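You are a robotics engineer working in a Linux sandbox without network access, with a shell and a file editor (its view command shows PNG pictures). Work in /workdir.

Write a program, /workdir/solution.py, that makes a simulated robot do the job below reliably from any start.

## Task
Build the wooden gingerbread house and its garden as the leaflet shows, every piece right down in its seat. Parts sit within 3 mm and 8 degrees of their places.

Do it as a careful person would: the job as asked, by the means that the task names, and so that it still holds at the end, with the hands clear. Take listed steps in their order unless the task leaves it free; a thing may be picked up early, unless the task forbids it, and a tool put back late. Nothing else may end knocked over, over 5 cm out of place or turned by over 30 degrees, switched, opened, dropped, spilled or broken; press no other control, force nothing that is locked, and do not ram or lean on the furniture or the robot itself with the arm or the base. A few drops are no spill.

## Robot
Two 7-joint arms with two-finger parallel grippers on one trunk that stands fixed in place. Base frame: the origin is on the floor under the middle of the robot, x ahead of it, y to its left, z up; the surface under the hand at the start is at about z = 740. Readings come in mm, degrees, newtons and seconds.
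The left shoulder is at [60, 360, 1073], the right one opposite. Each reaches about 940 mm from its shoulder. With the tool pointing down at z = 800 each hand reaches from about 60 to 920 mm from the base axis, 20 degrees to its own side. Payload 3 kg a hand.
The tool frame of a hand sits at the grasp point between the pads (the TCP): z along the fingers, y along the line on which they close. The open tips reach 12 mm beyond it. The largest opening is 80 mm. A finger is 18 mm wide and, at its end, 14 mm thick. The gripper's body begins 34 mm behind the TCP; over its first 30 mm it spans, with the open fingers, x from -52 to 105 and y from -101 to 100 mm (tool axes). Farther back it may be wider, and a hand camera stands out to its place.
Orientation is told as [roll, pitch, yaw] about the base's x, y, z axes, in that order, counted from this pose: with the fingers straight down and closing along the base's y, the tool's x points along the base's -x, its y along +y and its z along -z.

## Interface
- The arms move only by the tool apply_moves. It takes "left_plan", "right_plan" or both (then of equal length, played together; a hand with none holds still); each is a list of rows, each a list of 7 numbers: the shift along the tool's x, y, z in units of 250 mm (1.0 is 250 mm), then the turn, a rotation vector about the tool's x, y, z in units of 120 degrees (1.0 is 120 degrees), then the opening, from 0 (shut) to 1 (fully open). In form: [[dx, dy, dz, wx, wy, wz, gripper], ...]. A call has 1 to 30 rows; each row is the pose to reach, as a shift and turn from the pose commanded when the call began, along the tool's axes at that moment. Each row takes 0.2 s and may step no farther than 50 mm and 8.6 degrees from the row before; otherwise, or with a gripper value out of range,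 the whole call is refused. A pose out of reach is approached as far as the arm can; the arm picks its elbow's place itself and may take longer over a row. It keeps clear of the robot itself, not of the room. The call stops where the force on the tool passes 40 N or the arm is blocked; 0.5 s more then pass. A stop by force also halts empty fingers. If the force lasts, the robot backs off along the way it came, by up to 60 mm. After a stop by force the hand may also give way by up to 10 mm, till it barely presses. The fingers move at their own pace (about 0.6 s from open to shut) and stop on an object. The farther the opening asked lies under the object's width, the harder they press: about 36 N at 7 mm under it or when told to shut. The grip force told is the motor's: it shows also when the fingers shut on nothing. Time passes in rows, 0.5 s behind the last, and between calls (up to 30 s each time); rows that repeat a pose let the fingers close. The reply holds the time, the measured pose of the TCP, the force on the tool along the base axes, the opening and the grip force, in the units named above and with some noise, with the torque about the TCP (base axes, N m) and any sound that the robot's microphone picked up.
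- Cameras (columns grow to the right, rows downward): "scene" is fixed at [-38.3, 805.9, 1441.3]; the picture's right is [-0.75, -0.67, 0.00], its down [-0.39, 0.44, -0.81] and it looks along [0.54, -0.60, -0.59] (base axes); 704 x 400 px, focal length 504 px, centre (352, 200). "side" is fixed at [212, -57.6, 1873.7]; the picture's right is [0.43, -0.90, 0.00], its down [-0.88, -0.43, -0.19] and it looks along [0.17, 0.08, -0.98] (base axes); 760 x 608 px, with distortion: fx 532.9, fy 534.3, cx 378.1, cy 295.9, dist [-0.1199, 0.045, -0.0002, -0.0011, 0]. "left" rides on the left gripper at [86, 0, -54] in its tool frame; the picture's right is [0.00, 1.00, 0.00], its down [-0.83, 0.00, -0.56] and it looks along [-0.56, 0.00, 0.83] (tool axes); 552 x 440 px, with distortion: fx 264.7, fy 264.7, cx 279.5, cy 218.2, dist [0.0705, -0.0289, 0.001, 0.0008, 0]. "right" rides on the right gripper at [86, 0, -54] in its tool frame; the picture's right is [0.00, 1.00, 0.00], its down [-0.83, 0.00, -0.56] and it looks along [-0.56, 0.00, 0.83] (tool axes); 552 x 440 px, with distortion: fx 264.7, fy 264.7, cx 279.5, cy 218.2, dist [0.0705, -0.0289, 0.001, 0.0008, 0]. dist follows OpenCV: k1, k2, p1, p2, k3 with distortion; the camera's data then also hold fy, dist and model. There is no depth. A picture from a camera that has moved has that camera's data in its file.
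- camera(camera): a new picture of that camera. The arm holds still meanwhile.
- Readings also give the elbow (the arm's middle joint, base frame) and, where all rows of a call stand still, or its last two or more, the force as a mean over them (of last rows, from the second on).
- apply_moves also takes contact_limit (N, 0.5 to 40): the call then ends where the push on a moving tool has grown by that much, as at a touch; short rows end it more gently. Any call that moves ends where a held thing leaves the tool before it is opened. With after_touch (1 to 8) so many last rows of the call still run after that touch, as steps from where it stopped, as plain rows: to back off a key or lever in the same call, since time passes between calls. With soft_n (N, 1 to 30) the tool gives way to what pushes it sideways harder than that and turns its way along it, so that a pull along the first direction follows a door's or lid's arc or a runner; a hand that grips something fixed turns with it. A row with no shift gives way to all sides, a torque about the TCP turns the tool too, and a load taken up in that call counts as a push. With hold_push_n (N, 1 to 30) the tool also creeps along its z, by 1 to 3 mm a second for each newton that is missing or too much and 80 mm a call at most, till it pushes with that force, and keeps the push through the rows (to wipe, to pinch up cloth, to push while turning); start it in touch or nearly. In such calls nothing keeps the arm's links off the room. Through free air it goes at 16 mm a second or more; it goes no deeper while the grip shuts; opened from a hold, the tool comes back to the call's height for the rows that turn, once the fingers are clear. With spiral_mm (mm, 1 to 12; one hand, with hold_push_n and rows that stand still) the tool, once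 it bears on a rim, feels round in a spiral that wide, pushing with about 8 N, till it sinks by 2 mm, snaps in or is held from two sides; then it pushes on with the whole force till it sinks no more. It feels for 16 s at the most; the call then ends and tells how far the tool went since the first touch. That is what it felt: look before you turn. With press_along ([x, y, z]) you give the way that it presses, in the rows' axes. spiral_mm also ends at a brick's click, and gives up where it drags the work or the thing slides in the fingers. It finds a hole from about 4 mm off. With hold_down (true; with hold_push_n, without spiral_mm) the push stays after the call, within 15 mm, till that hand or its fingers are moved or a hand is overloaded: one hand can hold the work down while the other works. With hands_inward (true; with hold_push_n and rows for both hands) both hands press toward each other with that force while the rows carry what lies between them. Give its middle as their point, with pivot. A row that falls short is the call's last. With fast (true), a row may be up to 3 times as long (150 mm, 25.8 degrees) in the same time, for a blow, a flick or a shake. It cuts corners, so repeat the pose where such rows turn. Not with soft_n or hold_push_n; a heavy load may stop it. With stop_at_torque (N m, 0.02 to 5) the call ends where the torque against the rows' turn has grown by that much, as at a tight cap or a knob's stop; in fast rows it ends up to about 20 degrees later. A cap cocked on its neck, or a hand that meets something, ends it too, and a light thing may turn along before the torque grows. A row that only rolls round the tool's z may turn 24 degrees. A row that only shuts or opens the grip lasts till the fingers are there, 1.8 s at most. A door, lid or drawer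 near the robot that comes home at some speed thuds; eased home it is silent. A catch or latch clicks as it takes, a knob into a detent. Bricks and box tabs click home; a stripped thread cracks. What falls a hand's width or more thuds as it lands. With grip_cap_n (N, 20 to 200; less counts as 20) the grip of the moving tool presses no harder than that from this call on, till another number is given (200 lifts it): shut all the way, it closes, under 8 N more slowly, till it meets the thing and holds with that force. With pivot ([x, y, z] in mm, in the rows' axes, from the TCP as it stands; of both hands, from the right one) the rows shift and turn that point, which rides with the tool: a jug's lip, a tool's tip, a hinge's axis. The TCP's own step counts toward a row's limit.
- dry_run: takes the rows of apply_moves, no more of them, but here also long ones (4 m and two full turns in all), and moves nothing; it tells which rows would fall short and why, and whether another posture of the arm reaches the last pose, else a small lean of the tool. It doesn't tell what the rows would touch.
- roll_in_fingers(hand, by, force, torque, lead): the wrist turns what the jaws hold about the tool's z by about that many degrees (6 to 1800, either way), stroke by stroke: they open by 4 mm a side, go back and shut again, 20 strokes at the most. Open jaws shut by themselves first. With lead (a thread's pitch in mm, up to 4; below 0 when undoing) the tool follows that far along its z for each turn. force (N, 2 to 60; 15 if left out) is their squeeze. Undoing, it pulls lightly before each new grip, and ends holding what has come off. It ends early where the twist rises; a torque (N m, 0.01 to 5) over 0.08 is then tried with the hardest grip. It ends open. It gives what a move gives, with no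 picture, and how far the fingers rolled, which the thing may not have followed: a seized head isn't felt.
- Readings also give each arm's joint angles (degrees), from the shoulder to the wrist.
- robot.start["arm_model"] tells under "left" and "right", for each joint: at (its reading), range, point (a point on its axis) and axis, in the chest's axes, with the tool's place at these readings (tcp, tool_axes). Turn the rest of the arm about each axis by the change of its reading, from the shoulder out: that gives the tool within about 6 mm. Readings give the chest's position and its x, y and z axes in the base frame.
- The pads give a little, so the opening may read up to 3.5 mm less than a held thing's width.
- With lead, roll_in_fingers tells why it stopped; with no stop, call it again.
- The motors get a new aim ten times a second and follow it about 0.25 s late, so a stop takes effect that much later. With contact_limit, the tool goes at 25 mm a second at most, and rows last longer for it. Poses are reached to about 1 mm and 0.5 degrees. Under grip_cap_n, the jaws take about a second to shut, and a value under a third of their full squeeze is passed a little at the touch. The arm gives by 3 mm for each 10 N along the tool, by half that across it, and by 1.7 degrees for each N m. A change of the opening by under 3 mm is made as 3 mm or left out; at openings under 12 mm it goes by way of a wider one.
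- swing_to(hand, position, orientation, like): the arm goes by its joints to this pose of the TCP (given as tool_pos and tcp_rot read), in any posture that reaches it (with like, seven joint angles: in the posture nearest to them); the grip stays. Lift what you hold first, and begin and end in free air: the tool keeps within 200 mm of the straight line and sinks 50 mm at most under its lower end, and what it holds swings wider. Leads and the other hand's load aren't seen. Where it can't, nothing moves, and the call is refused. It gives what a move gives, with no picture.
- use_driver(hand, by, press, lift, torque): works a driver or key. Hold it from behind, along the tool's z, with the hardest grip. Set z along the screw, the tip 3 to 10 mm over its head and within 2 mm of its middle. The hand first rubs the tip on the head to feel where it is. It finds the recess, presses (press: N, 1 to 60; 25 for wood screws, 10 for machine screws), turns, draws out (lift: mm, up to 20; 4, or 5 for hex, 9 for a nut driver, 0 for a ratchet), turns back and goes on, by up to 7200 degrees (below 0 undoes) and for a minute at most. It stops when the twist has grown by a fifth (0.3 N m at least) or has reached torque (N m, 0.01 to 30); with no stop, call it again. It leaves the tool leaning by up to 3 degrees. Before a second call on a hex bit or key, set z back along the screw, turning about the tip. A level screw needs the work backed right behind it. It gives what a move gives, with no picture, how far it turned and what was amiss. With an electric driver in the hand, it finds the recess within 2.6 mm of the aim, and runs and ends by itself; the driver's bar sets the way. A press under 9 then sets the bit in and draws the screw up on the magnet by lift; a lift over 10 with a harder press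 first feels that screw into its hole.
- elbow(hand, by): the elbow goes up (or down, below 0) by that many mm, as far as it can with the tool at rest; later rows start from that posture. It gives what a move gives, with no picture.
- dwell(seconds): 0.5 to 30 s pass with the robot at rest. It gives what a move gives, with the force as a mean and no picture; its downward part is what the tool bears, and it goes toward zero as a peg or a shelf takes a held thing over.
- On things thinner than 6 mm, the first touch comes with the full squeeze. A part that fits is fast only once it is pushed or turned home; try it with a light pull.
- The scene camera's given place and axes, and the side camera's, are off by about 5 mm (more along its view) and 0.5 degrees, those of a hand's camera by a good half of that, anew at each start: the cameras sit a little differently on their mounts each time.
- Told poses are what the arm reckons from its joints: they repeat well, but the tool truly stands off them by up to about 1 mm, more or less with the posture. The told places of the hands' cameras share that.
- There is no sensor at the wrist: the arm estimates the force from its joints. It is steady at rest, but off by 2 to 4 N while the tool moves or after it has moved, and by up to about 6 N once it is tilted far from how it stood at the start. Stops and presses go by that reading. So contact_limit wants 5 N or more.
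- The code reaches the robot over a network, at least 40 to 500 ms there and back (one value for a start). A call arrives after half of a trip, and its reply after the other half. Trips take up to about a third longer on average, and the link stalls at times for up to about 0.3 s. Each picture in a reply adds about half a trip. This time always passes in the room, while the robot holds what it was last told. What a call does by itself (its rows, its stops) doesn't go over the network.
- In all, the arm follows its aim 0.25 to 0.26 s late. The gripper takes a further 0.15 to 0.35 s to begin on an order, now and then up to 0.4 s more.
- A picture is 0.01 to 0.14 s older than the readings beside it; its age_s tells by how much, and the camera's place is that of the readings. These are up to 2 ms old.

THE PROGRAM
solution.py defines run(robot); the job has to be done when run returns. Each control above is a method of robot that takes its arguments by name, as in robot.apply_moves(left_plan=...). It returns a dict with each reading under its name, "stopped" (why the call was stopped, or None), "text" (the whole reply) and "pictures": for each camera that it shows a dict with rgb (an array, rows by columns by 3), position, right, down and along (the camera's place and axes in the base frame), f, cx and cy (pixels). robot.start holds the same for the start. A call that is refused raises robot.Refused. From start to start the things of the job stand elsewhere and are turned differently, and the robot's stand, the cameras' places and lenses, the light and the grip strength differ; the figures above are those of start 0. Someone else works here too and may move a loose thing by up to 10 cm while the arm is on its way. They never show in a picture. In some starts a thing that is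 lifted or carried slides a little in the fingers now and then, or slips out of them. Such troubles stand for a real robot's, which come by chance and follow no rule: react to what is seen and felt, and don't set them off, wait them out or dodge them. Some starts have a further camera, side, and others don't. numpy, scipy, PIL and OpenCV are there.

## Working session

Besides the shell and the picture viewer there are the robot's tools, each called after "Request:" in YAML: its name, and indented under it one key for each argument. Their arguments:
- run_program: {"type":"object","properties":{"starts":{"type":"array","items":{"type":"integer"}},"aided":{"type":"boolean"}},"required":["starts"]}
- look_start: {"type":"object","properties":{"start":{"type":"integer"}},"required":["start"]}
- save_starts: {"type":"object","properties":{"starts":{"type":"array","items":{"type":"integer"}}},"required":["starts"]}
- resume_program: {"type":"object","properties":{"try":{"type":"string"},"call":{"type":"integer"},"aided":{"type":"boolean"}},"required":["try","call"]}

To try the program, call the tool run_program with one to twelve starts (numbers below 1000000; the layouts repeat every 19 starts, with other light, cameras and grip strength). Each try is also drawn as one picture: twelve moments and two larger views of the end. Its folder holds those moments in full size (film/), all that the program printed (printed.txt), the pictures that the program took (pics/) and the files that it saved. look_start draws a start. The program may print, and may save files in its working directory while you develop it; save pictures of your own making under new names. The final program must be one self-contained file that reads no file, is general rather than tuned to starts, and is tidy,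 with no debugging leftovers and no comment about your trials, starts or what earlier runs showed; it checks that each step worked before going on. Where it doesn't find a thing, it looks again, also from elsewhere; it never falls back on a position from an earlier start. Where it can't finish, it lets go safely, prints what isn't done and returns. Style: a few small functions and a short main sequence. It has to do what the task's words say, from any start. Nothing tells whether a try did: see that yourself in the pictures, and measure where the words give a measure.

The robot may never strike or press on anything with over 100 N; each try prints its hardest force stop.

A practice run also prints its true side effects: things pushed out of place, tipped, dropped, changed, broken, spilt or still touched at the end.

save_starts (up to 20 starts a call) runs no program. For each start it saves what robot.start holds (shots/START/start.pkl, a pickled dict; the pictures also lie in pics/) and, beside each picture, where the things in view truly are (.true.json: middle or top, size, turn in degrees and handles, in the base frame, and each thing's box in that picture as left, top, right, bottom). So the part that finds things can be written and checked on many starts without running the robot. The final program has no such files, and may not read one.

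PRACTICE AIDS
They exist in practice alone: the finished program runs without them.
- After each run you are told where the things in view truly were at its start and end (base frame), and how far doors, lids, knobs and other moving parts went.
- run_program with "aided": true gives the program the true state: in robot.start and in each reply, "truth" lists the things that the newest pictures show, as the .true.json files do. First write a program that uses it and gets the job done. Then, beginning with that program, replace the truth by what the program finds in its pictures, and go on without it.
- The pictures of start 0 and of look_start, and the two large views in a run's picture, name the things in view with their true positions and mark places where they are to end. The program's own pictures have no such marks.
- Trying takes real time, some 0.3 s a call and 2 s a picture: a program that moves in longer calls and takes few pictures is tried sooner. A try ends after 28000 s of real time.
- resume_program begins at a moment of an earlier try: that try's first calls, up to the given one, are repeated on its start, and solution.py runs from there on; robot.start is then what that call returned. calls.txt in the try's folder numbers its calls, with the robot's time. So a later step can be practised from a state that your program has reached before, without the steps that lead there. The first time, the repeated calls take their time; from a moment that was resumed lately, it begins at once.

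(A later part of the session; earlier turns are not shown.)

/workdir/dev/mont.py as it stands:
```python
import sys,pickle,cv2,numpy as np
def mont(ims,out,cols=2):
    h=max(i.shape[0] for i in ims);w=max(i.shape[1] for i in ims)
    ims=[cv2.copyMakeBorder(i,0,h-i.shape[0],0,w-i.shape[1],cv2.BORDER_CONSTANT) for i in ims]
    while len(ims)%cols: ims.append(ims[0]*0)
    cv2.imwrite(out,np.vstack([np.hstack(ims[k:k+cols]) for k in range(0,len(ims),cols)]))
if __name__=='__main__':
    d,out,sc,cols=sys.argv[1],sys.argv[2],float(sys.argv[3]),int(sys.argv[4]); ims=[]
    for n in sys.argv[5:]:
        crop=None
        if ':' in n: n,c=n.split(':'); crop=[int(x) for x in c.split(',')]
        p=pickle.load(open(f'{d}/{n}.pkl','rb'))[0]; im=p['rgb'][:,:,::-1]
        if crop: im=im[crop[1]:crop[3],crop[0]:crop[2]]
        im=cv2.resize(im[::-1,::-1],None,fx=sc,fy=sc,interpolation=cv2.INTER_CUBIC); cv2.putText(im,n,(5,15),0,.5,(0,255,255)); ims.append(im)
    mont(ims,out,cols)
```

View /workdir/pics/a.png

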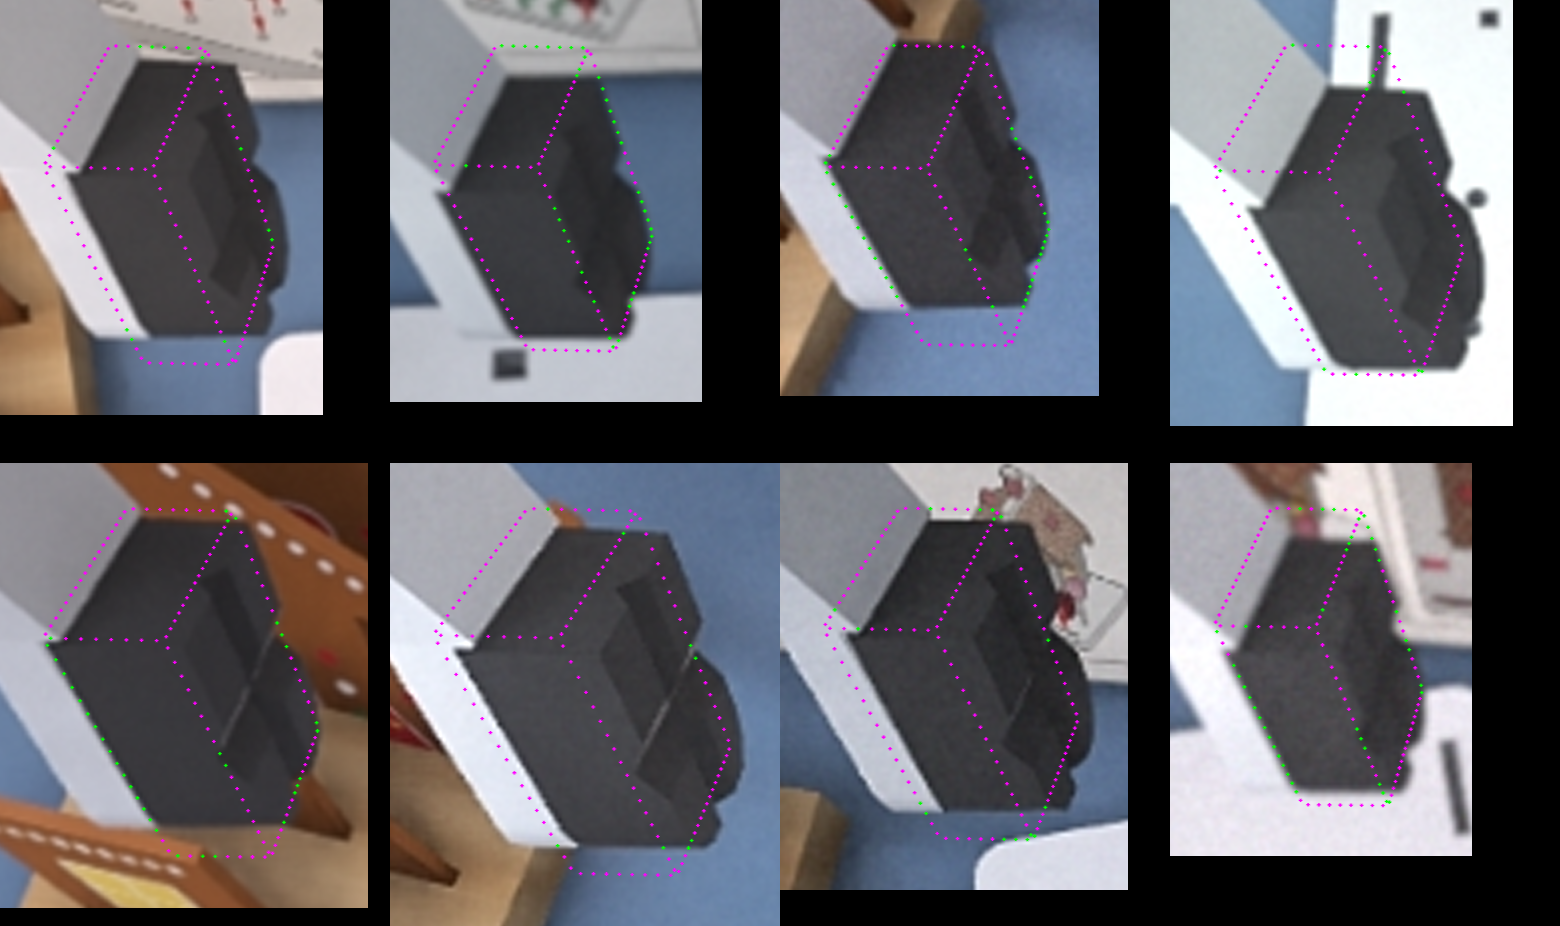

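```bash
cd /workdir; ls; ls dev; cat dev/p1_geo.py
```

```text
dev
pics
runs
shots
solution.py
start0
ba0.py
cal0.pkl
cal0.py
dbg.py
lib0.py
meas.py
mont.py
p1_geo.py
p2_models.py
p3_vision.py
tri.py
"""Builds the wooden gingerbread house and its garden in the leaflet's order.

Lengths are in mm and angles in degrees; poses are 4 x 4 matrices in the base frame unless named otherwise.
"""
import itertools

import cv2
import numpy as np
from scipy.spatial import ConvexHull
from scipy.spatial.transform import Rotation

X, Y, Z = np.eye(3)


class Trouble(Exception):
    """A step did not work out."""


# ---------------------------------------------------------------- poses and solids

def pose(position=(0, 0, 0), rotation=None):
    result = np.eye(4)
    result[:3, 3] = position
    if rotation is not None:
        result[:3, :3] = rotation
    return result


def shift(x=0.0, y=0.0, z=0.0):
    return pose((x, y, z))


def turn(axis, degrees):
    return pose(rotation=cv2.Rodrigues(np.radians(degrees) * np.asarray(axis, float))[0])


def inverse(frame):
    return pose(-frame[:3, :3].T @ frame[:3, 3], frame[:3, :3].T)


def apply(frame, points):
    return points @ frame[:3, :3].T + frame[:3, 3]


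def twist(frame):
    """The shift and the rotation vector of a pose."""
    return np.r_[frame[:3, 3], Rotation.from_matrix(frame[:3, :3]).as_rotvec(degrees=True)]


def untwist(six):
    return shift(*six[:3]) @ turn(six[3:], 1)


def unit(vectors):
    return vectors / (np.linalg.norm(vectors, axis=-1, keepdims=True) + 1e-12)


def dot(a, b):
    return np.einsum('...i,...i->...', a, b)


def box(xs, ys, zs):
    return np.array(list(itertools.product(*[(-s, s) if np.isscalar(s) else s for s in (xs, ys, zs)])), float)


def slab(outline, half=3.0):
    """A plate with this outline in x and z."""
    return np.array([(x, y, z) for x, z in outline for y in (-half, half)], float)


def circle(x, y, radius, corners=24):
    angles = np.arange(corners) * 2 * np.pi / corners
    return np.c_[x + radius * np.cos(angles), y + radius * np.sin(angles)]


def rectangle(x, y, half_x, half_y):
    return np.array([(-1, -1), (1, -1), (1, 1), (-1, 1)]) * (half_x, half_y) + (x, y)


def lathe(profile):
    return np.array([(*point, z) for radius, z in profile for point in circle(0, 0, radius)])


def dome(radius, foot, top):
    return lathe([(radius, foot)] + [(radius * np.cos(a), top - radius + radius * np.sin(a))
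                                     for a in np.radians([0, 18, 36, 54, 72, 86])])


def peg(half_x, half_y, length, chamfer=1.0):
    return np.r_[box(half_x, half_y, (chamfer - length, 0)), box(half_x - chamfer, half_y - chamfer, (-length, 0))]


class Solids:
    """A union of convex bodies, each given by its corners."""

    def __init__(self, bodies):
        self.hulls = [ConvexHull(corners) for corners in bodies]
        planes = [np.unique(hull.equations.round(5) + 0.0, axis=0) for hull in self.hulls]
        self.planes = np.concatenate(planes)
        self.first = np.cumsum([0] + [len(p) for p in planes[:-1]])
        self.corners = np.concatenate([hull.points[hull.vertices] for hull in self.hulls])
        self.middle = (self.corners.min(0) + self.corners.max(0)) / 2
        self.radius = np.linalg.norm(self.corners - self.middle, axis=1).max()

    def distances(self, points):
        """Each point's distance from each body, below zero inside."""
        return np.maximum.reduceat(points @ self.planes[:, :3].T + self.planes[:, 3], self.first, axis=1)

    def hide(self, eye, points, margin=-0.15):
        """Tells which points these bodies, grown by the margin, hide from the eye."""
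        rays = points - eye
        share = np.clip(dot(self.middle - eye, rays) / dot(rays, rays), 0, 1)
        near = np.linalg.norm(eye + rays * share[:, None] - self.middle, axis=1) < self.radius + 3
        rate = rays[near] @ self.planes[:, :3].T + 1e-9
        cross = -(self.planes[:, :3] @ eye + self.planes[:, 3] - margin) / rate
        enter = np.maximum.reduceat(np.where(rate < 0, cross, 0), self.first, axis=1)
        leave = np.minimum.reduceat(np.where(rate > 0, cross, 1), self.first, axis=1)
        near[near] = (enter < np.minimum(leave, 1)).any(1)
        return near


class Shape(Solids):
    """Coloured bodies and the marks on them, with points spread over their faces and edges.

    A mark is (frame, outline, sign): an anticlockwise outline in that frame's x-y plane, with
    sign 1 where its inside is the lighter and -1 where it is the darker.
    """

    def __init__(self, bodies, marks=(), step=2.0):
        super().__init__([corners for _, corners in bodies])
        self.step = step
        faces = [self._face_points(k, colour) for k, (colour, _) in enumerate(bodies)]
        self.points, self.normals, self.colours = map(np.concatenate, zip(*faces))
        edges = [self._edge_points(k) for k in range(len(bodies))] + [self._mark_points(*mark) for mark in marks]
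        self.edges, self.tangents, self.left, self.right, self.signs = map(np.concatenate, zip(*edges))
        self.cloud = np.r_[self.corners, self.edges[self.signs == 0], self.points]
        self.cloud = self.cloud[np.unique(np.round(self.cloud / 1.5), axis=0, return_index=True)[1]]

    def _others(self, k, points):
        return np.delete(self.distances(points), k, axis=1).min(1, initial=9)

    def _face_points(self, k, colour):
        hull, random = self.hulls[k], np.random.default_rng(k)
        triangles = hull.points[hull.simplices]
        areas = np.linalg.norm(np.cross(triangles[:, 1] - triangles[:, 0], triangles[:, 2] - triangles[:, 0]), axis=1)
        faces = random.choice(len(areas), int(hull.area / (2 * self.step) ** 2) + 1, p=areas / areas.sum())
        points = np.einsum('nk,nki->ni', random.dirichlet([1, 1, 1], len(faces)), triangles[faces])
        normals = hull.equations[faces, :3]
        keep = self._others(k, points + 0.1 * normals) > 0
        return points[keep], normals[keep], np.full(keep.sum(), colour)

    def _along(self, a, b):
        count = max(1, round(np.linalg.norm(b - a) / self.step))
        return [(a + (b - a) * (i + 0.5) / count, unit(b - a)) for i in range(count)]

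    def _edge_points(self, k):
        hull, rows = self.hulls[k], []
        for face, (corners, neighbours) in enumerate(zip(hull.simplices, hull.neighbors)):
            for opposite, other in enumerate(neighbours):
                left, right = hull.equations[[face, other], :3]
                if other > face and left @ right < 0.9999:
                    rows += [(*sample, left, right) for sample in self._along(*hull.points[np.delete(corners, opposite)])]
        points, tangents, left, right = map(np.array, zip(*rows))
        keep = self._others(k, points) > -0.05
        for face, other in ((left, right), (right, left)):
            beyond = points + 0.3 * unit(other - face * dot(face, other)[:, None])
            keep &= (self._others(k, beyond - 0.1 * face) > 0) | (self._others(k, beyond + 0.1 * face) < 0)
        return points[keep], tangents[keep], left[keep], right[keep], np.zeros(keep.sum())

    def _mark_points(self, frame, outline, sign):
        corners = apply(frame, np.c_[outline, np.zeros(len(outline))])
        rows = [sample for a, b in zip(corners, np.roll(corners, -1, 0)) for sample in self._along(a, b)]
        points, tangents = map(np.array, zip(*rows))
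        normals = np.tile(frame[:3, 2], (len(points), 1))
        return points, tangents, normals, normals, np.full(len(points), float(sign))
```

```bash
cd /workdir; cat dev/p2_models.py; cat dev/p3_vision.py; cat dev/dbg.py
```

```text
# ---------------------------------------------------------------- the kit

TABLE_Z = 740.0
DECK = 18.0                     # thickness of the base board, the tray and the rack
SLOPE = 35.0                    # of the roof
BLUE, WHITE, WOOD, BROWN, RED, PINK, GREEN, YELLOW = range(8)
HALF_TURNS = [turn(Z, a) for a in (0, 180)]
QUARTER_TURNS = [turn(Z, a) for a in (0, 90, 180, 270)]
FACES = [turn(Z, a) @ shift(y=-3) @ turn(X, 90) for a in (0, 180)]


def mirrored(corners):
    return [corners, corners * (-1, 1, 1)]


def post_shape():
    column = np.r_[box((3.4, 10), (3.4, 10), (0, 68.5)), box((4.9, 10), (4.9, 10), (0, 70))]
    return Shape([(WHITE, box(5, 5, (0, 70))), (WHITE, peg(6, 6, 12))]
                 + [(WHITE, apply(quarter, column)) for quarter in QUARTER_TURNS])


def wall_shape():
    plate = slab([(-37.5, 0), (37.5, 0), (39.5, 2), (39.5, 86), (-39.5, 86), (-39.5, 2)])
    dots = [circle(x, z, 2.4, 8) for x in np.arange(-4, 5) * 7.0 for z in (7.5, 77.5)]
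    return Shape([(BROWN, plate)], [(face, mark, 1) for face in FACES for mark in dots + [rectangle(0, 44, 19.8, 17.4)]])


def gable_shape():
    bodies = [slab([(-47.5, 0), (47.5, 0), (49.5, 2), (49.5, 72), (-49.5, 72), (-49.5, 2)]), box(7.4, 3, (72, 119.5))]
    bodies += mirrored(slab([(7.4, 72), (86.6, 72), (7.4, 127.5)]))
    bodies += mirrored(slab([(77.5, 72), (90, 72), (90, 79.5), (82.1, 85), (77.5, 78.4)]))
    dots = [circle(side * (14.1 + 7.05 * k), 117.5 - 4.93 * k, 2.4, 8) for k in range(9) for side in (-1, 1)]
    dots += [circle(0, 84.5, 12.2), circle(-30, 30, 4, 12), circle(30, 30, 4, 12)]
    return Shape([(BROWN, body) for body in bodies], [(face, mark, 1) for face in FACES for mark in dots])


def beam_shape():
    keel = np.r_[box(7, 41.5, (-3, 0)), box(7, 39.5, (-6, 0))]
    return Shape([(WHITE, box(7, 60, (0, 20))), (WHITE, keel)], [(shift(z=20), rectangle(0, 0, 3.85, 3.85), -1)])


def roof_shape():
    keel = np.r_[box(30, 41.5, (-3, 0)), box(30, 39.5, (-6, 0))]
    rings = [(shift(z=6), circle(x, y, radius, 16), sign) for x in np.arange(-31.5, 32, 21) for y in range(-50, 51, 20)
             for radius, sign in ((9.5, 1), (8.1, -1))]
    return Shape([(BROWN, box(42, 60, (0, 6))), (BROWN, keel), (RED, dome(9, 6, 26))], rings, 2.5)


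def chimney_shape():
    return Shape([(RED, box(10, 10, (0, 28))), (WHITE, box(12, 12, (28, 35))), (WHITE, peg(3.5, 3.5, 11))], step=1.5)


def lollipop_shape():
    disc = apply(shift(z=63) @ turn(X, 90), lathe([(17, -5), (17, 5)]))
    return Shape([(PINK, disc), (WHITE, box(3.5, 3.5, (0, 47))), (WHITE, peg(3.5, 3.5, 12))], step=1.5)


def gumdrop_shape():
    return Shape([(GREEN, dome(9, 0, 20.3)), (WOOD, lathe([(3, -12), (4, -11), (4, 0)]))], step=1.5)


def fence_shape():
    pickets = [slab([(x - 5.5, 16), (x + 5.5, 16), (x + 5.5, 28), (x, 34), (x - 5.5, 28)]) for x in (-22.5, -7.5, 7.5, 22.5)]
    return Shape([(RED, body) for body in [box(28, 3, (0, 16)), peg(20, 3, 12)] + pickets], step=1.5)


def deck_shape(colour, outline, holes):
    plate = np.array([(*point, z) for point in outline for z in (-DECK, 0)])
    return Shape([(colour, plate)], [(pose(), hole, -1) for hole in holes], 3.0)


HOLES = {'post': rectangle(0, 0, 6.35, 6.35), 'lollipop': rectangle(0, 0, 3.85, 3.85),
         'chimney': rectangle(0, 0, 3.85, 3.85), 'gumdrop': circle(0, 0, 4.35, 12), 'fence': rectangle(0, 0, 20.35, 3.35),
         'wall': rectangle(0, 0, 39.85, 3.35), 'gable': rectangle(0, 0, 49.85, 3.35)}
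ROOF_SEAT = shift(7.4, 0, 127.5) @ turn(Y, SLOPE) @ shift(x=43.2)
SEATS = {      # on the base board, in the leaflet's order; the garden lies toward -y
    'post': [shift(x, y) for y in (80, -10) for x in (-55, 55)],
    'wall': [shift(x, 35) @ turn(Z, 90) for x in (-55, 55)],
    'gable': [shift(0, y) for y in (80, -10)],
    'beam': [shift(0, 35, 119.5)],
    'roof': [shift(0, 35) @ half @ ROOF_SEAT for half in HALF_TURNS],
    'chimney': [shift(0, 35, 139.5)],
    'lollipop': [shift(x, -45) for x in (-106, 106)],
    'gumdrop': [shift(x, y) for y in (-47, -83) for x in (-27, 27)],
    'fence': [shift(x, -87) for x in (-88, 88)]}
TRAY_SEATS = {'post': [shift(x, 35) for x in (-90, -30, 30, 90)], 'lollipop': [shift(x, 105) for x in (-50, 50)],
              'fence': [shift(x, -35) for x in (-80, 80)], 'chimney': [shift(0, -35)],
              'gumdrop': [shift(x, -105) for x in (-90, -30, 30, 90)]}
RACK_SEATS = {'wall': [shift(0, y) for y in (-75, -25)], 'gable': [shift(0, y) for y in (25, 75)]}


def holes(seats, kinds):
    return [HOLES[kind] + seat[:2, 3] for kind in kinds for seat in seats[kind]]


def board_shape():
    outline = np.concatenate([circle(x, y, 12) for x, y in rectangle(0, 0, 118, 93)])
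    return deck_shape(WHITE, outline, holes(SEATS, ('post', 'lollipop', 'gumdrop', 'fence')))


def leaflet_shape():
    return Shape([(WHITE, apply(turn(X, 60), box(215, (0, 297), (-1, 0))))], step=6.0)


SHAPES = {'post': post_shape(), 'wall': wall_shape(), 'gable': gable_shape(), 'beam': beam_shape(), 'roof': roof_shape(),
          'chimney': chimney_shape(), 'lollipop': lollipop_shape(), 'gumdrop': gumdrop_shape(), 'fence': fence_shape(),
          'board': board_shape(), 'leaflet': leaflet_shape(),
          'tray': deck_shape(WOOD, rectangle(0, 0, 120, 135), holes(TRAY_SEATS, TRAY_SEATS)),
          'rack': deck_shape(WOOD, rectangle(0, 0, 62, 100), holes(RACK_SEATS, RACK_SEATS))}


# ---------------------------------------------------------------- the hand

MOUNT = shift(86, 0, -54) @ turn(Y, -34.2) @ turn(Z, 90)        # the hand's camera in the tool frame, as told
FINGER = Solids([box(9.3, (0, 14), (-7, 12)), np.r_[box(9.5, (8, 14), (-7, 0)), box(11, (12, 26), (-36, -22))]])
PALM = Solids([np.r_[box(22, 101, (-40, -34)), box(32, 104, (-112, -70))], box((-53, -28), 17, (-84, -43)),
               slab([(73, -60), (92, -46), (110, -70), (90, -86)], 15), slab([(28, -86), (80, -68), (84, -78), (30, -99)], 7),
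               lathe([(46, -100), (46, -295)]), box(35, 92, (-152, -100))])


def finger_frames(width):
    return [half @ shift(y=width / 2) for half in HALF_TURNS]


# ---------------------------------------------------------------- pictures

class View:
    """A picture of a hand's camera, with the pose and the opening of that hand."""

    def __init__(self, picture, mount, width):
        self.rgb = picture['rgb']
        self.image = cv2.GaussianBlur(self.rgb.astype(np.float32), (0, 0), 0.7)
        self.focal = np.array([picture['f'], picture.get('fy', picture['f'])])
        self.centre = np.array([picture['cx'], picture['cy']])
        self.distortion = np.array(picture.get('dist', np.zeros(5)))
        axes = Rotation.from_matrix(np.c_[picture['right'], picture['down'], picture['along']]).as_matrix()
        self.tool = pose(picture['position'], axes) @ inverse(MOUNT)
        self.mount, self.width = mount, width

    @property
    def camera(self):
        return self.tool @ self.mount

    def project(self, points):
        """Pixels of points in the camera's frame."""
        depth = np.maximum(points[..., 2], 1e-3)
        x, y = np.clip(points[..., 0] / depth, -1.6, 1.6), np.clip(points[..., 1] / depth, -1.6, 1.6)
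        k1, k2, p1, p2, k3 = self.distortion
        r2 = x * x + y * y
        radial = 1 + r2 * (k1 + r2 * (k2 + r2 * k3))
        bent = np.stack([x * radial + 2 * p1 * x * y + p2 * (r2 + 2 * x * x),
                         y * radial + 2 * p2 * x * y + p1 * (r2 + 2 * y * y)], -1)
        return (bent * self.focal + self.centre).astype(np.float32)

    def framed(self, pixels, border=4):
        return ((pixels > border) & (pixels < np.array(self.rgb.shape[1::-1]) - 1 - border)).all(-1)

    def shows(self, points, others=(), fingers=True):
        """Tells which points of the camera's frame lie in the picture, clear of the hand and of other things."""
        seen = self.framed(self.project(points))
        hand = [(FINGER, self.tool @ frame) for frame in finger_frames(self.width)] + [(PALM_FACE, self.tool)]
        for solids, frame, margin in [(*o, 0.7) for o in hand * fingers] + [(*o, -0.15) for o in others]:
            to_local = inverse(frame) @ self.camera
            seen[seen] = ~solids.hide(to_local[:3, 3], apply(to_local, points[seen]), margin)
        return seen


PALM_FACE = Solids([box(22, 101, (-40, -34))])


def visible_edges(shape, frame, view, others=(), fingers=True):
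    """Numbers of the shape's edge points that should show in the view."""
    eye = (inverse(frame) @ view.camera)[:3, 3]
    rays = unit(shape.edges - eye)
    left, right = dot(shape.left, rays), dot(shape.right, rays)
    sharp = (dot(shape.left, shape.right) < 0.85) | (shape.signs != 0)
    facing = np.minimum(left, right) < np.where(shape.signs != 0, -0.25, 0)
    index = np.flatnonzero(np.where(sharp, facing & (np.abs(dot(shape.tangents, rays)) < 0.97), left * right < 0))
    points = apply(inverse(view.camera) @ frame, shape.edges[index])
    return index[view.shows(points, [(shape, frame), *others], fingers)]


def match_edges(shape, frame, view, index, reach):
    """Looks across each edge point for the picture's edge, up to reach pixels away.

    Gives the points and their cross directions in the shape's frame, the mm to a pixel,
    the offsets found in pixels and a weight for each.
    """
    to_camera = inverse(view.camera) @ frame
    points, sums = shape.edges[index], shape.left[index] + shape.right[index]
    rays = unit(points - inverse(to_camera)[:3, 3])
    smooth = (dot(shape.left, shape.right)[index] >= 0.85) & (shape.signs[index] == 0)
    across = unit(np.where(smooth[:, None], sums - rays * dot(sums, rays)[:, None], np.cross(rays, shape.tangents[index])))
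    seen = apply(to_camera, points)
    pixels = view.project(seen)
    stride = view.project(seen + 0.2 * across @ to_camera[:3, :3].T) - pixels
    scale = 0.2 / (np.linalg.norm(stride, axis=1) + 1e-9)
    offsets = np.arange(-reach - 1, reach + 1.1, 0.5, dtype=np.float32)
    maps = pixels[:, None] + unit(stride)[:, None] * offsets[:, None]
    profile = cv2.remap(view.image, maps.astype(np.float32), None, cv2.INTER_CUBIC, borderMode=cv2.BORDER_REPLICATE)
    change = profile[:, 2:] - profile[:, :-2]
    slope = np.linalg.norm(change, axis=2)
    before, peak, after = slope[:, :-2], slope[:, 1:-1], slope[:, 2:]
    allowed = (peak >= before) & (peak > after) & (shape.signs[index, None] * change[:, 1:-1].sum(2) <= 0)
    strength = peak ** 2 / (peak ** 2 + 8.0 ** 2) * allowed
    best = np.argmax(strength * peak ** 0.25 * np.exp(-(offsets[2:-2] / reach) ** 2), axis=1)
    at = np.arange(len(best)), best
    fraction = (after[at] - before[at]) / (2 * (2 * peak[at] - before[at] - after[at]) + 1e-6)
    return points, across, scale, offsets[2:-2][best] + 0.5 * np.clip(fraction, -1, 1), strength[at]


def edge_equations(shape, frame, view, index, reach):
    """Weighted linear equations for the twist, in the shape's frame, that lays its edges on the picture's."""
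    points, across, scale, offsets, strength = match_edges(shape, frame, view, index, reach)
    noise = 0.3 + 0.25 * reach
    weight = np.sqrt(strength / (1 + (offsets / (0.35 * reach)) ** 2) ** 2 * np.minimum(1, shape.step / scale / 3)) / noise
    rows = np.c_[across, np.radians(np.cross(points, across))] / scale[:, None]
    return rows * weight[:, None], offsets * weight, strength * (np.abs(offsets) < 1.2)


def adjoint(frame):
    """Turns a twist told in this frame into the same twist told in the outer one."""
    rotation = frame[:3, :3]
    return np.block([[rotation, np.radians(np.cross(frame[:3, 3], rotation.T).T)], [np.zeros((3, 3)), rotation]])


def fit(shape, guess, views, spread, axes=None, others=(), reaches=(6, 4, 3, 2, 1.5, 1.5), start=None):
    """Fits a shape's pose to the edges in the views.

    The pose may differ from the guess by about spread: three shifts and three turns, told in the frame
    axes. Gives the pose and the share of the shape's edges that were found.
    """
    axes = pose(apply(guess, shape.middle)) if axes is None else axes
    six = np.zeros(6) if start is None else twist(inverse(axes) @ start @ inverse(guess) @ axes)
    for turn_number, reach in enumerate(reaches):
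        frame = axes @ untwist(six) @ inverse(axes) @ guess
        if turn_number % 2 == 0:
            indices = [visible_edges(shape, frame, view, others) for view in views]
        parts = [edge_equations(shape, frame, view, index, reach) for view, index in zip(views, indices) if len(index) > 3]
        if not parts:
            return guess, 0.0
        rows, values, found = map(np.concatenate, zip(*parts))
        rows = rows @ adjoint(inverse(frame) @ axes @ shift(*six[:3]))
        prior = 1 / np.square(spread)
        six = six + np.linalg.solve(rows.T @ rows + np.diag(prior), rows.T @ values - prior * six)
    return axes @ untwist(six) @ inverse(axes) @ guess, found.sum() / (len(found) + 8)


import pickle,json,sys,time,os
for f in ('p1_geo','p2_models','p3_vision','p4_arm','p5_plan','p6_task'):
    if os.path.exists(f'/workdir/dev/{f}.py'): exec(compile(open(f'/workdir/dev/{f}.py').read(),f'/workdir/dev/{f}.py','exec'))
from mont import mont
np.set_printoptions(precision=2,suppress=True,linewidth=170)
def load(run,n): return pickle.load(open(f'/workdir/runs/{run}/{n}.pkl','rb'))
def truth(i): return json.load(open(f'/workdir/shots/{i%19}/pics/000_scene.true.json'))['things']
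def overlay(view,items,sc=3,crop=True,others=(),fingers=True,pad=25):
    im=cv2.resize(view.rgb[:,:,::-1],None,fx=sc,fy=sc,interpolation=cv2.INTER_CUBIC); allp=[]
    for shape,T in items:
        idx=visible_edges(shape,T,view,others,fingers)
        if not len(idx): continue
        px=view.project(apply(inverse(view.camera)@T,shape.edges[idx])); allp.append(px)
        _,_,_,off,st=match_edges(shape,T,view,idx,1.5)
        for p,o,s in zip(px,off,st):
            cv2.circle(im,(int((p[0]+.5)*sc*8-4),int((p[1]+.5)*sc*8-4)),9 if sc>1.5 else 4,(0,255,0) if abs(o)<1 and s>.4 else (255,0,255),-1,cv2.LINE_AA,3)
    if crop and allp:
        a=np.concatenate(allp); lo=(np.maximum(a.min(0)-pad,0)*sc).astype(int); hi=((a.max(0)+pad)*sc).astype(int); im=im[lo[1]:hi[1],lo[0]:hi[0]]
    return np.ascontiguousarray(im[::-1,::-1])
def fitin(im,w,h):
    s=min(w/im.shape[1],h/im.shape[0],1); return cv2.resize(im,None,fx=s,fy=s,interpolation=cv2.INTER_AREA)
def reading(o,side): return pose(o[side+'_tool_pos'],Rotation.from_euler('xyz',o[side+'_tcp_rot'],degrees=True).as_matrix()@np.diag([-1,1,-1.]))
def tpose(t,z): return shift(t['centre'][0],t['centre'][1],z)@turn(Z,t['yaw'])
def true_decks(i):
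    t=truth(i); B=tpose(t[0],758)
    c=np.mean([x['centre'] for x in t[1:5]],0); d=np.subtract(t[4]['centre'],t[1]['centre']); Tr=shift(c[0],c[1],758)@turn(Z,np.degrees(np.arctan2(d[1],d[0])))@shift(y=-35)
    c=np.mean([x['centre'] for x in t[5:9]],0); d=np.subtract(t[8]['centre'],t[5]['centre']); Rk=shift(c[0],c[1],758)@turn(Z,np.degrees(np.arctan2(d[1],d[0]))-90)
    return B,Tr,Rk
```

```bash
cd /workdir; cat dev/cal0.py; cat dev/lib0.py; cat dev/mont.py; cat solution.py; ls start0/pics shots/0 shots/0/pics runs runs/005_start0 runs/003_start0 runs/004_start0
```

```text
from dbg import *
def pad_shape(x1=9,x0=-9,yo=9.6,z1=11.5,z0=-7,yf=14):
    return Shape([(WHITE,box((x0,x1),(1.5,yo),(z0,z1)))],step=1.0)
def calibrate(views, things, pad=None, kin=0.35):
    n=6*(1+len(things)+len(views)); x=np.zeros(n)
    spread=np.r_[[3,3,3,.4,.4,.4],[9,9,.4,.03,.03,3]*len(things),[kin,kin,kin,.04,.04,.04]*len(views)]
    tools=[v.tool for v in views]; base=MOUNT
    for reach in (8,6,4,3,2,1.5,1.5,1.5):
        H=np.diag(1/spread**2); g=-x/spread**2; six=x.reshape(-1,6); sc=[]
        frames=[f@untwist(s) for (_,f,_),s in zip(things,six[1:])]
        for k,v in enumerate(views):
            v.mount=untwist(six[0])@base; j=1+len(things)+k; v.tool=tools[k]@untwist(six[j])
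            items=[(s,f,o,1+i) for i,((s,_,o),f) in enumerate(zip(things,frames))]
            if pad is not None and k<2: items+=[(pad,v.tool@f,(),None) for f in finger_frames(v.width)]
            for s,f,o,i in items:
                idx=visible_edges(s,f,v,o,i is not None) if i else padidx(s,f,v)
                if len(idx)<10: continue
                r,val,found=edge_equations(s,f,v,idx,reach if i else reach*2 if reach>2 else reach); J=np.zeros((len(r),n)); J[:,:6]=-r@adjoint(inverse(f)@v.tool); sc.append(found.mean())
                if i: J[:,6*i:6*i+6]=r; J[:,6*j:6*j+6]=J[:,:6]
                H+=J.T@J; g+=J.T@val
        x+=np.linalg.solve(H,g)
    for v,t in zip(views,tools): v.tool=t
    return x.reshape(-1,6),np.sqrt(np.diag(np.linalg.inv(H)))[:6],np.mean(sc)
def tray_items(Tr): return [(SHAPES[k],Tr@s) for k in('post','lollipop','fence') for s in TRAY_SEATS[k]]
if __name__=='__main__':
  res={}
  for i in (0,1,3,5,8,14,16,17):
    B,Tr,Rk=true_decks(i)
    for sd in('left','right'):
      for mode in (0,1):
        vs=[]
        for side,p,o in load(f'005_start{i}','survey'):
            if side==sd:
                v=View(p,MOUNT,80); vs.append(v)
                if mode: v.tool=reading(o,side)
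        x,sig,sc=calibrate(vs,[(SHAPES['board'],B,()),(SHAPES['tray'],Tr,tray_items(Tr))])
        print(i,sd,mode,x[0],'board',x[1,[0,1,2,5]],'kin',x[3:,:3].std().round(2),x[3:,3:].std().round(3),sc.round(2))
        if not mode: res[i,sd]=(x[0],vs)
  print(sig)
  pickle.dump({k:v[0] for k,v in res.items()},open('cal0.pkl','wb'))
  ims=[]
  for k in list(res)[:8]:
    x,vs=res[k]; v=vs[0]; s=pad_shape()
    ims.append(overlay(v,[(s,v.tool@finger_frames(80)[0])],sc=4,fingers=False,pad=12))
  mont(ims,'../pics/a.png',4)
import numpy as np, cv2, pickle, time
from scipy.spatial.transform import Rotation as Rot
R0=np.diag([-1.,1,-1])
def rot(roll=0,pitch=0,yaw=0): return Rot.from_euler('xyz',[roll,pitch,yaw],degrees=True).as_matrix()@R0
class Arm:
    def __init__(s,robot,side):
        s.r=robot; s.side=side; s.last=robot.start; s.sync(); s.g=robot.start[side+'_width']/80; s.g=min(s.g,1)
    def meas(s):
        return np.array(s.last[s.side+'_tool_pos'],float), rot(*s.last[s.side+'_tcp_rot'])
    def sync(s): s.p,s.R=s.meas()
    def rows(s,p,R,g,step=40,ang=8):
        d=s.R.T@(np.array(p,float)-s.p); w=Rot.from_matrix(s.R.T@R).as_rotvec(degrees=True)
        n=max(1,int(np.ceil(max(np.linalg.norm(d)/step,np.linalg.norm(w)/ang))))
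        return [list(d*k/n/250)+list(w*k/n/120)+[g] for k in range(1,n+1)]
    def go(s,p,R=None,g=None,step=40,hold=0,**kw):
        R=s.R if R is None else R; s.g=s.g if g is None else g
        while True:
            rows=s.rows(p,R,s.g,step); done=len(rows)+hold<=30
            rows=rows+[rows[-1]]*hold if done else rows[:min(30,len(rows)-1)]
            s.last=s.r.apply_moves(**{s.side+'_plan':[[float(x) for x in r] for r in rows]},**kw)
            r=np.array(rows[-1]); s.p=s.p+s.R@r[:3]*250; s.R=s.R@Rot.from_rotvec(r[3:6]*120,degrees=True).as_matrix()
            if s.last['stopped'] or 'out of reach' in s.last['text']:
                print('STOP',s.last['stopped'],[l for l in s.last['text'].split(chr(10)) if 'reach' in l]); s.sync(); return s.last
            if done: return s.last
    def cam_to(s,c,R): return s.go(np.array(c)-R@np.array([86,0,-54.]),R)
    def shot(s,name):
        o=s.r.camera(camera=s.side); pic=o['pictures'][s.side]
        pickle.dump((pic,{k:v for k,v in o.items() if k!='pictures'}),open(name+'.pkl','wb')); return pic

def look(A,target,dist,pitch,yaw,name,up=True):
    R=Rot.from_euler('z',yaw,degrees=True).as_matrix()@rot(0,pitch,0); al=R@np.array([-0.56,0,0.83])
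    c=np.array(target,float)-al*dist; p=c-R@np.array([86,0,-54.])
    if up:
        A.go([A.p[0],A.p[1],max(A.p[2],930)]); A.go([p[0],p[1],max(p[2],930)],R)
    A.go(p,R,hold=2); A.shot(name); print(name,np.round(A.p-A.meas()[0],1),np.round(p),A.last[A.side+'_joint angles'],[l for l in A.last['text'].split(chr(10)) if 'allow' in l])
import sys,pickle,cv2,numpy as np
def mont(ims,out,cols=2):
    h=max(i.shape[0] for i in ims);w=max(i.shape[1] for i in ims)
    ims=[cv2.copyMakeBorder(i,0,h-i.shape[0],0,w-i.shape[1],cv2.BORDER_CONSTANT) for i in ims]
    while len(ims)%cols: ims.append(ims[0]*0)
    cv2.imwrite(out,np.vstack([np.hstack(ims[k:k+cols]) for k in range(0,len(ims),cols)]))
if __name__=='__main__':
    d,out,sc,cols=sys.argv[1],sys.argv[2],float(sys.argv[3]),int(sys.argv[4]); ims=[]
    for n in sys.argv[5:]:
        crop=None
        if ':' in n: n,c=n.split(':'); crop=[int(x) for x in c.split(',')]
        p=pickle.load(open(f'{d}/{n}.pkl','rb'))[0]; im=p['rgb'][:,:,::-1]
        if crop: im=im[crop[1]:crop[3],crop[0]:crop[2]]
        im=cv2.resize(im[::-1,::-1],None,fx=sc,fy=sc,interpolation=cv2.INTER_CUBIC); cv2.putText(im,n,(5,15),0,.5,(0,255,255)); ims.append(im)
    mont(ims,out,cols)
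import numpy as np, cv2, pickle, time
from scipy.spatial.transform import Rotation as Rot
R0=np.diag([-1.,1,-1])
def rot(roll=0,pitch=0,yaw=0): return Rot.from_euler('xyz',[roll,pitch,yaw],degrees=True).as_matrix()@R0
class Arm:
    def __init__(s,robot,side):
        s.r=robot; s.side=side; s.last=robot.start; s.sync(); s.g=robot.start[side+'_width']/80; s.g=min(s.g,1)
    def meas(s):
        return np.array(s.last[s.side+'_tool_pos'],float), rot(*s.last[s.side+'_tcp_rot'])
    def sync(s): s.p,s.R=s.meas()
    def rows(s,p,R,g,step=40,ang=8):
        d=s.R.T@(np.array(p,float)-s.p); w=Rot.from_matrix(s.R.T@R).as_rotvec(degrees=True)
        n=max(1,int(np.ceil(max(np.linalg.norm(d)/step,np.linalg.norm(w)/ang))))
        return [list(d*k/n/250)+list(w*k/n/120)+[g] for k in range(1,n+1)]
    def go(s,p,R=None,g=None,step=40,hold=0,**kw):
        R=s.R if R is None else R; s.g=s.g if g is None else g
        while True:
            rows=s.rows(p,R,s.g,step); done=len(rows)+hold<=30
            rows=rows+[rows[-1]]*hold if done else rows[:min(30,len(rows)-1)]
            s.last=s.r.apply_moves(**{s.side+'_plan':[[float(x) for x in r] for r in rows]},**kw)
            r=np.array(rows[-1]); s.p=s.p+s.R@r[:3]*250; s.R=s.R@Rot.from_rotvec(r[3:6]*120,degrees=True).as_matrix()
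            if s.last['stopped'] or 'out of reach' in s.last['text']:
                print('STOP',s.last['stopped'],[l for l in s.last['text'].split(chr(10)) if 'reach' in l]); s.sync(); return s.last
            if done: return s.last
    def cam_to(s,c,R): return s.go(np.array(c)-R@np.array([86,0,-54.]),R)
    def shot(s,name):
        o=s.r.camera(camera=s.side); pic=o['pictures'][s.side]
        pickle.dump((pic,{k:v for k,v in o.items() if k!='pictures'}),open(name+'.pkl','wb')); return pic

def look(A,target,dist,pitch,yaw,name,up=True):
    R=Rot.from_euler('z',yaw,degrees=True).as_matrix()@rot(0,pitch,0); al=R@np.array([-0.56,0,0.83])
    c=np.array(target,float)-al*dist; p=c-R@np.array([86,0,-54.])
    if up:
        A.go([A.p[0],A.p[1],max(A.p[2],930)]); A.go([p[0],p[1],max(p[2],930)],R)
    A.go(p,R,hold=2); A.shot(name); print(name,np.round(A.p-A.meas()[0],1),np.round(p),A.last[A.side+'_joint angles'],[l for l in A.last['text'].split(chr(10)) if 'allow' in l])
def run(robot):
    L=Arm(robot,'left'); Q=Arm(robot,'right'); out=[]
    L.go([L.p[0],L.p[1],1060]); Q.go([Q.p[0],Q.p[1],1060])
    Q.go([450,-520,1080])
    for A,sg in((L,1),(Q,-1)):
        for k,(x,y,z,pi,yaw) in enumerate([(430,60,1130,22,0),(600,150,1130,25,-20),(600,420,1130,30,0),(400,280,1130,30,0),(420,520,1130,22,0)]):
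            R=Rot.from_euler('z',yaw*sg,degrees=True).as_matrix()@rot(0,pi,0)
            A.go(np.array([x,y*sg,z])-R@np.array([86,0,-54.]),R,hold=1)
            pic=robot.camera(camera=A.side)['pictures'][A.side]
            out.append((A.side,pic,{k:v for k,v in A.last.items() if k not in('pictures',)}))
    pickle.dump(out,open('survey.pkl','wb'))
    if abs(robot.start['left_tool_pos'][0]-533.3)<.1:
        o=robot.dry_run(left_plan=[[-1,-2,1,0,0,0.5,1],[-1.5,-3,1,0,0,0.5,1]]); print(o)
        o=robot.dry_run(left_plan=[[-0.2,-0.2,0.2,0,0,0.5,1]]); print(o)
        t=L.last['t']; o=robot.swing_to(hand='left',position=[550,200,950],orientation=[0,0,-90]); print(o['t']-t,o['text'][:330])
        t=o['t']; o=robot.swing_to(hand='left',position=[550,200,950],orientation=[0,0,-90],like=[60,30,-50,120,30,50,-70]); print(o['t']-t,o['text'][:330])
        L.last=o; L.sync(); p0=L.p.copy()
        for d in [(0,0,0),(.3,0,0),(.6,0,0),(.6,.3,0),(.6,.6,0),(0,0,0),(-.3,0,0),(0,0,-3),(0,0,-6),(1,1,-6),(0,0,-26)]:
            o=L.go(p0+d); a=L.meas()[0]-p0; o=robot.dwell(seconds=.5); print(d,a.round(1),(np.array(o['left_tool_pos'])-p0).round(1),o['left_tcp_rot'],o['left_ft_force'],o['t'])
runs:
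002_start0
003_start0
004_start0
005_start0
005_start1
005_start14
005_start16
005_start17
005_start3
005_start5
005_start8

runs/003_start0:
beam0.pkl
beam1.pkl
beam2.pkl
board0.pkl
board1.pkl
board2.pkl
board3.pkl
board4.pkl
board5.pkl
board6.pkl
calls.txt
chim0.pkl
chim1.pkl
fence0.pkl
fence1.pkl
film
film.png
gable0.pkl
gable1.pkl
gable2.pkl
gable3.pkl
gable4.pkl
gum0.pkl
lolly0.pkl
lolly1.pkl
pics
post0.pkl
post1.pkl
post2.pkl
printed.txt
roof0.pkl
roof1.pkl
roof2.pkl
solution.py
tray0.pkl
wall0.pkl

runs/004_start0:
beam_a.pkl
beam_b.pkl
beam_grip.pkl
beam_own.pkl
beam_pre.pkl
calls.txt
chim_a.pkl
chim_b.pkl
chim_grip.pkl
chim_own.pkl
chim_pre.pkl
fence_a.pkl
fence_b.pkl
fence_grip.pkl
fence_own.pkl
fence_pre.pkl
film
film.png
gable_a.pkl
gable_b.pkl
gable_grip.pkl
gable_own.pkl
gable_pre.pkl
gum_a.pkl
gum_b.pkl
gum_grip.pkl
gum_own.pkl
gum_pre.pkl
hand0.pkl
hand1.pkl
hand2.pkl
lolly_a.pkl
lolly_b.pkl
lolly_grip.pkl
lolly_own.pkl
lolly_pre.pkl
pics
post_a.pkl
post_b.pkl
post_grip.pkl
post_own.pkl
post_pre.pkl
printed.txt
roof_a.pkl
roof_b.pkl
roof_grip.pkl
roof_own.pkl
roof_pre.pkl
solution.py
wall_a.pkl
wall_b.pkl
wall_grip.pkl
wall_own.pkl
wall_pre.pkl

runs/005_start0:
calls.txt
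film
film.png
pics
printed.txt
solution.py
survey.pkl

shots/0:
pics
start.pkl

shots/0/pics:
000_left.json
000_left.png
000_left.true.json
000_right.json
000_right.png
000_right.true.json
000_scene.json
000_scene.png
000_scene.true.json
000_side.json
000_side.png
000_side.true.json

start0/pics:
000_left.json
000_left.png
000_right.json
000_right.png
000_scene.json
000_scene.png
000_side.json
000_side.png
```

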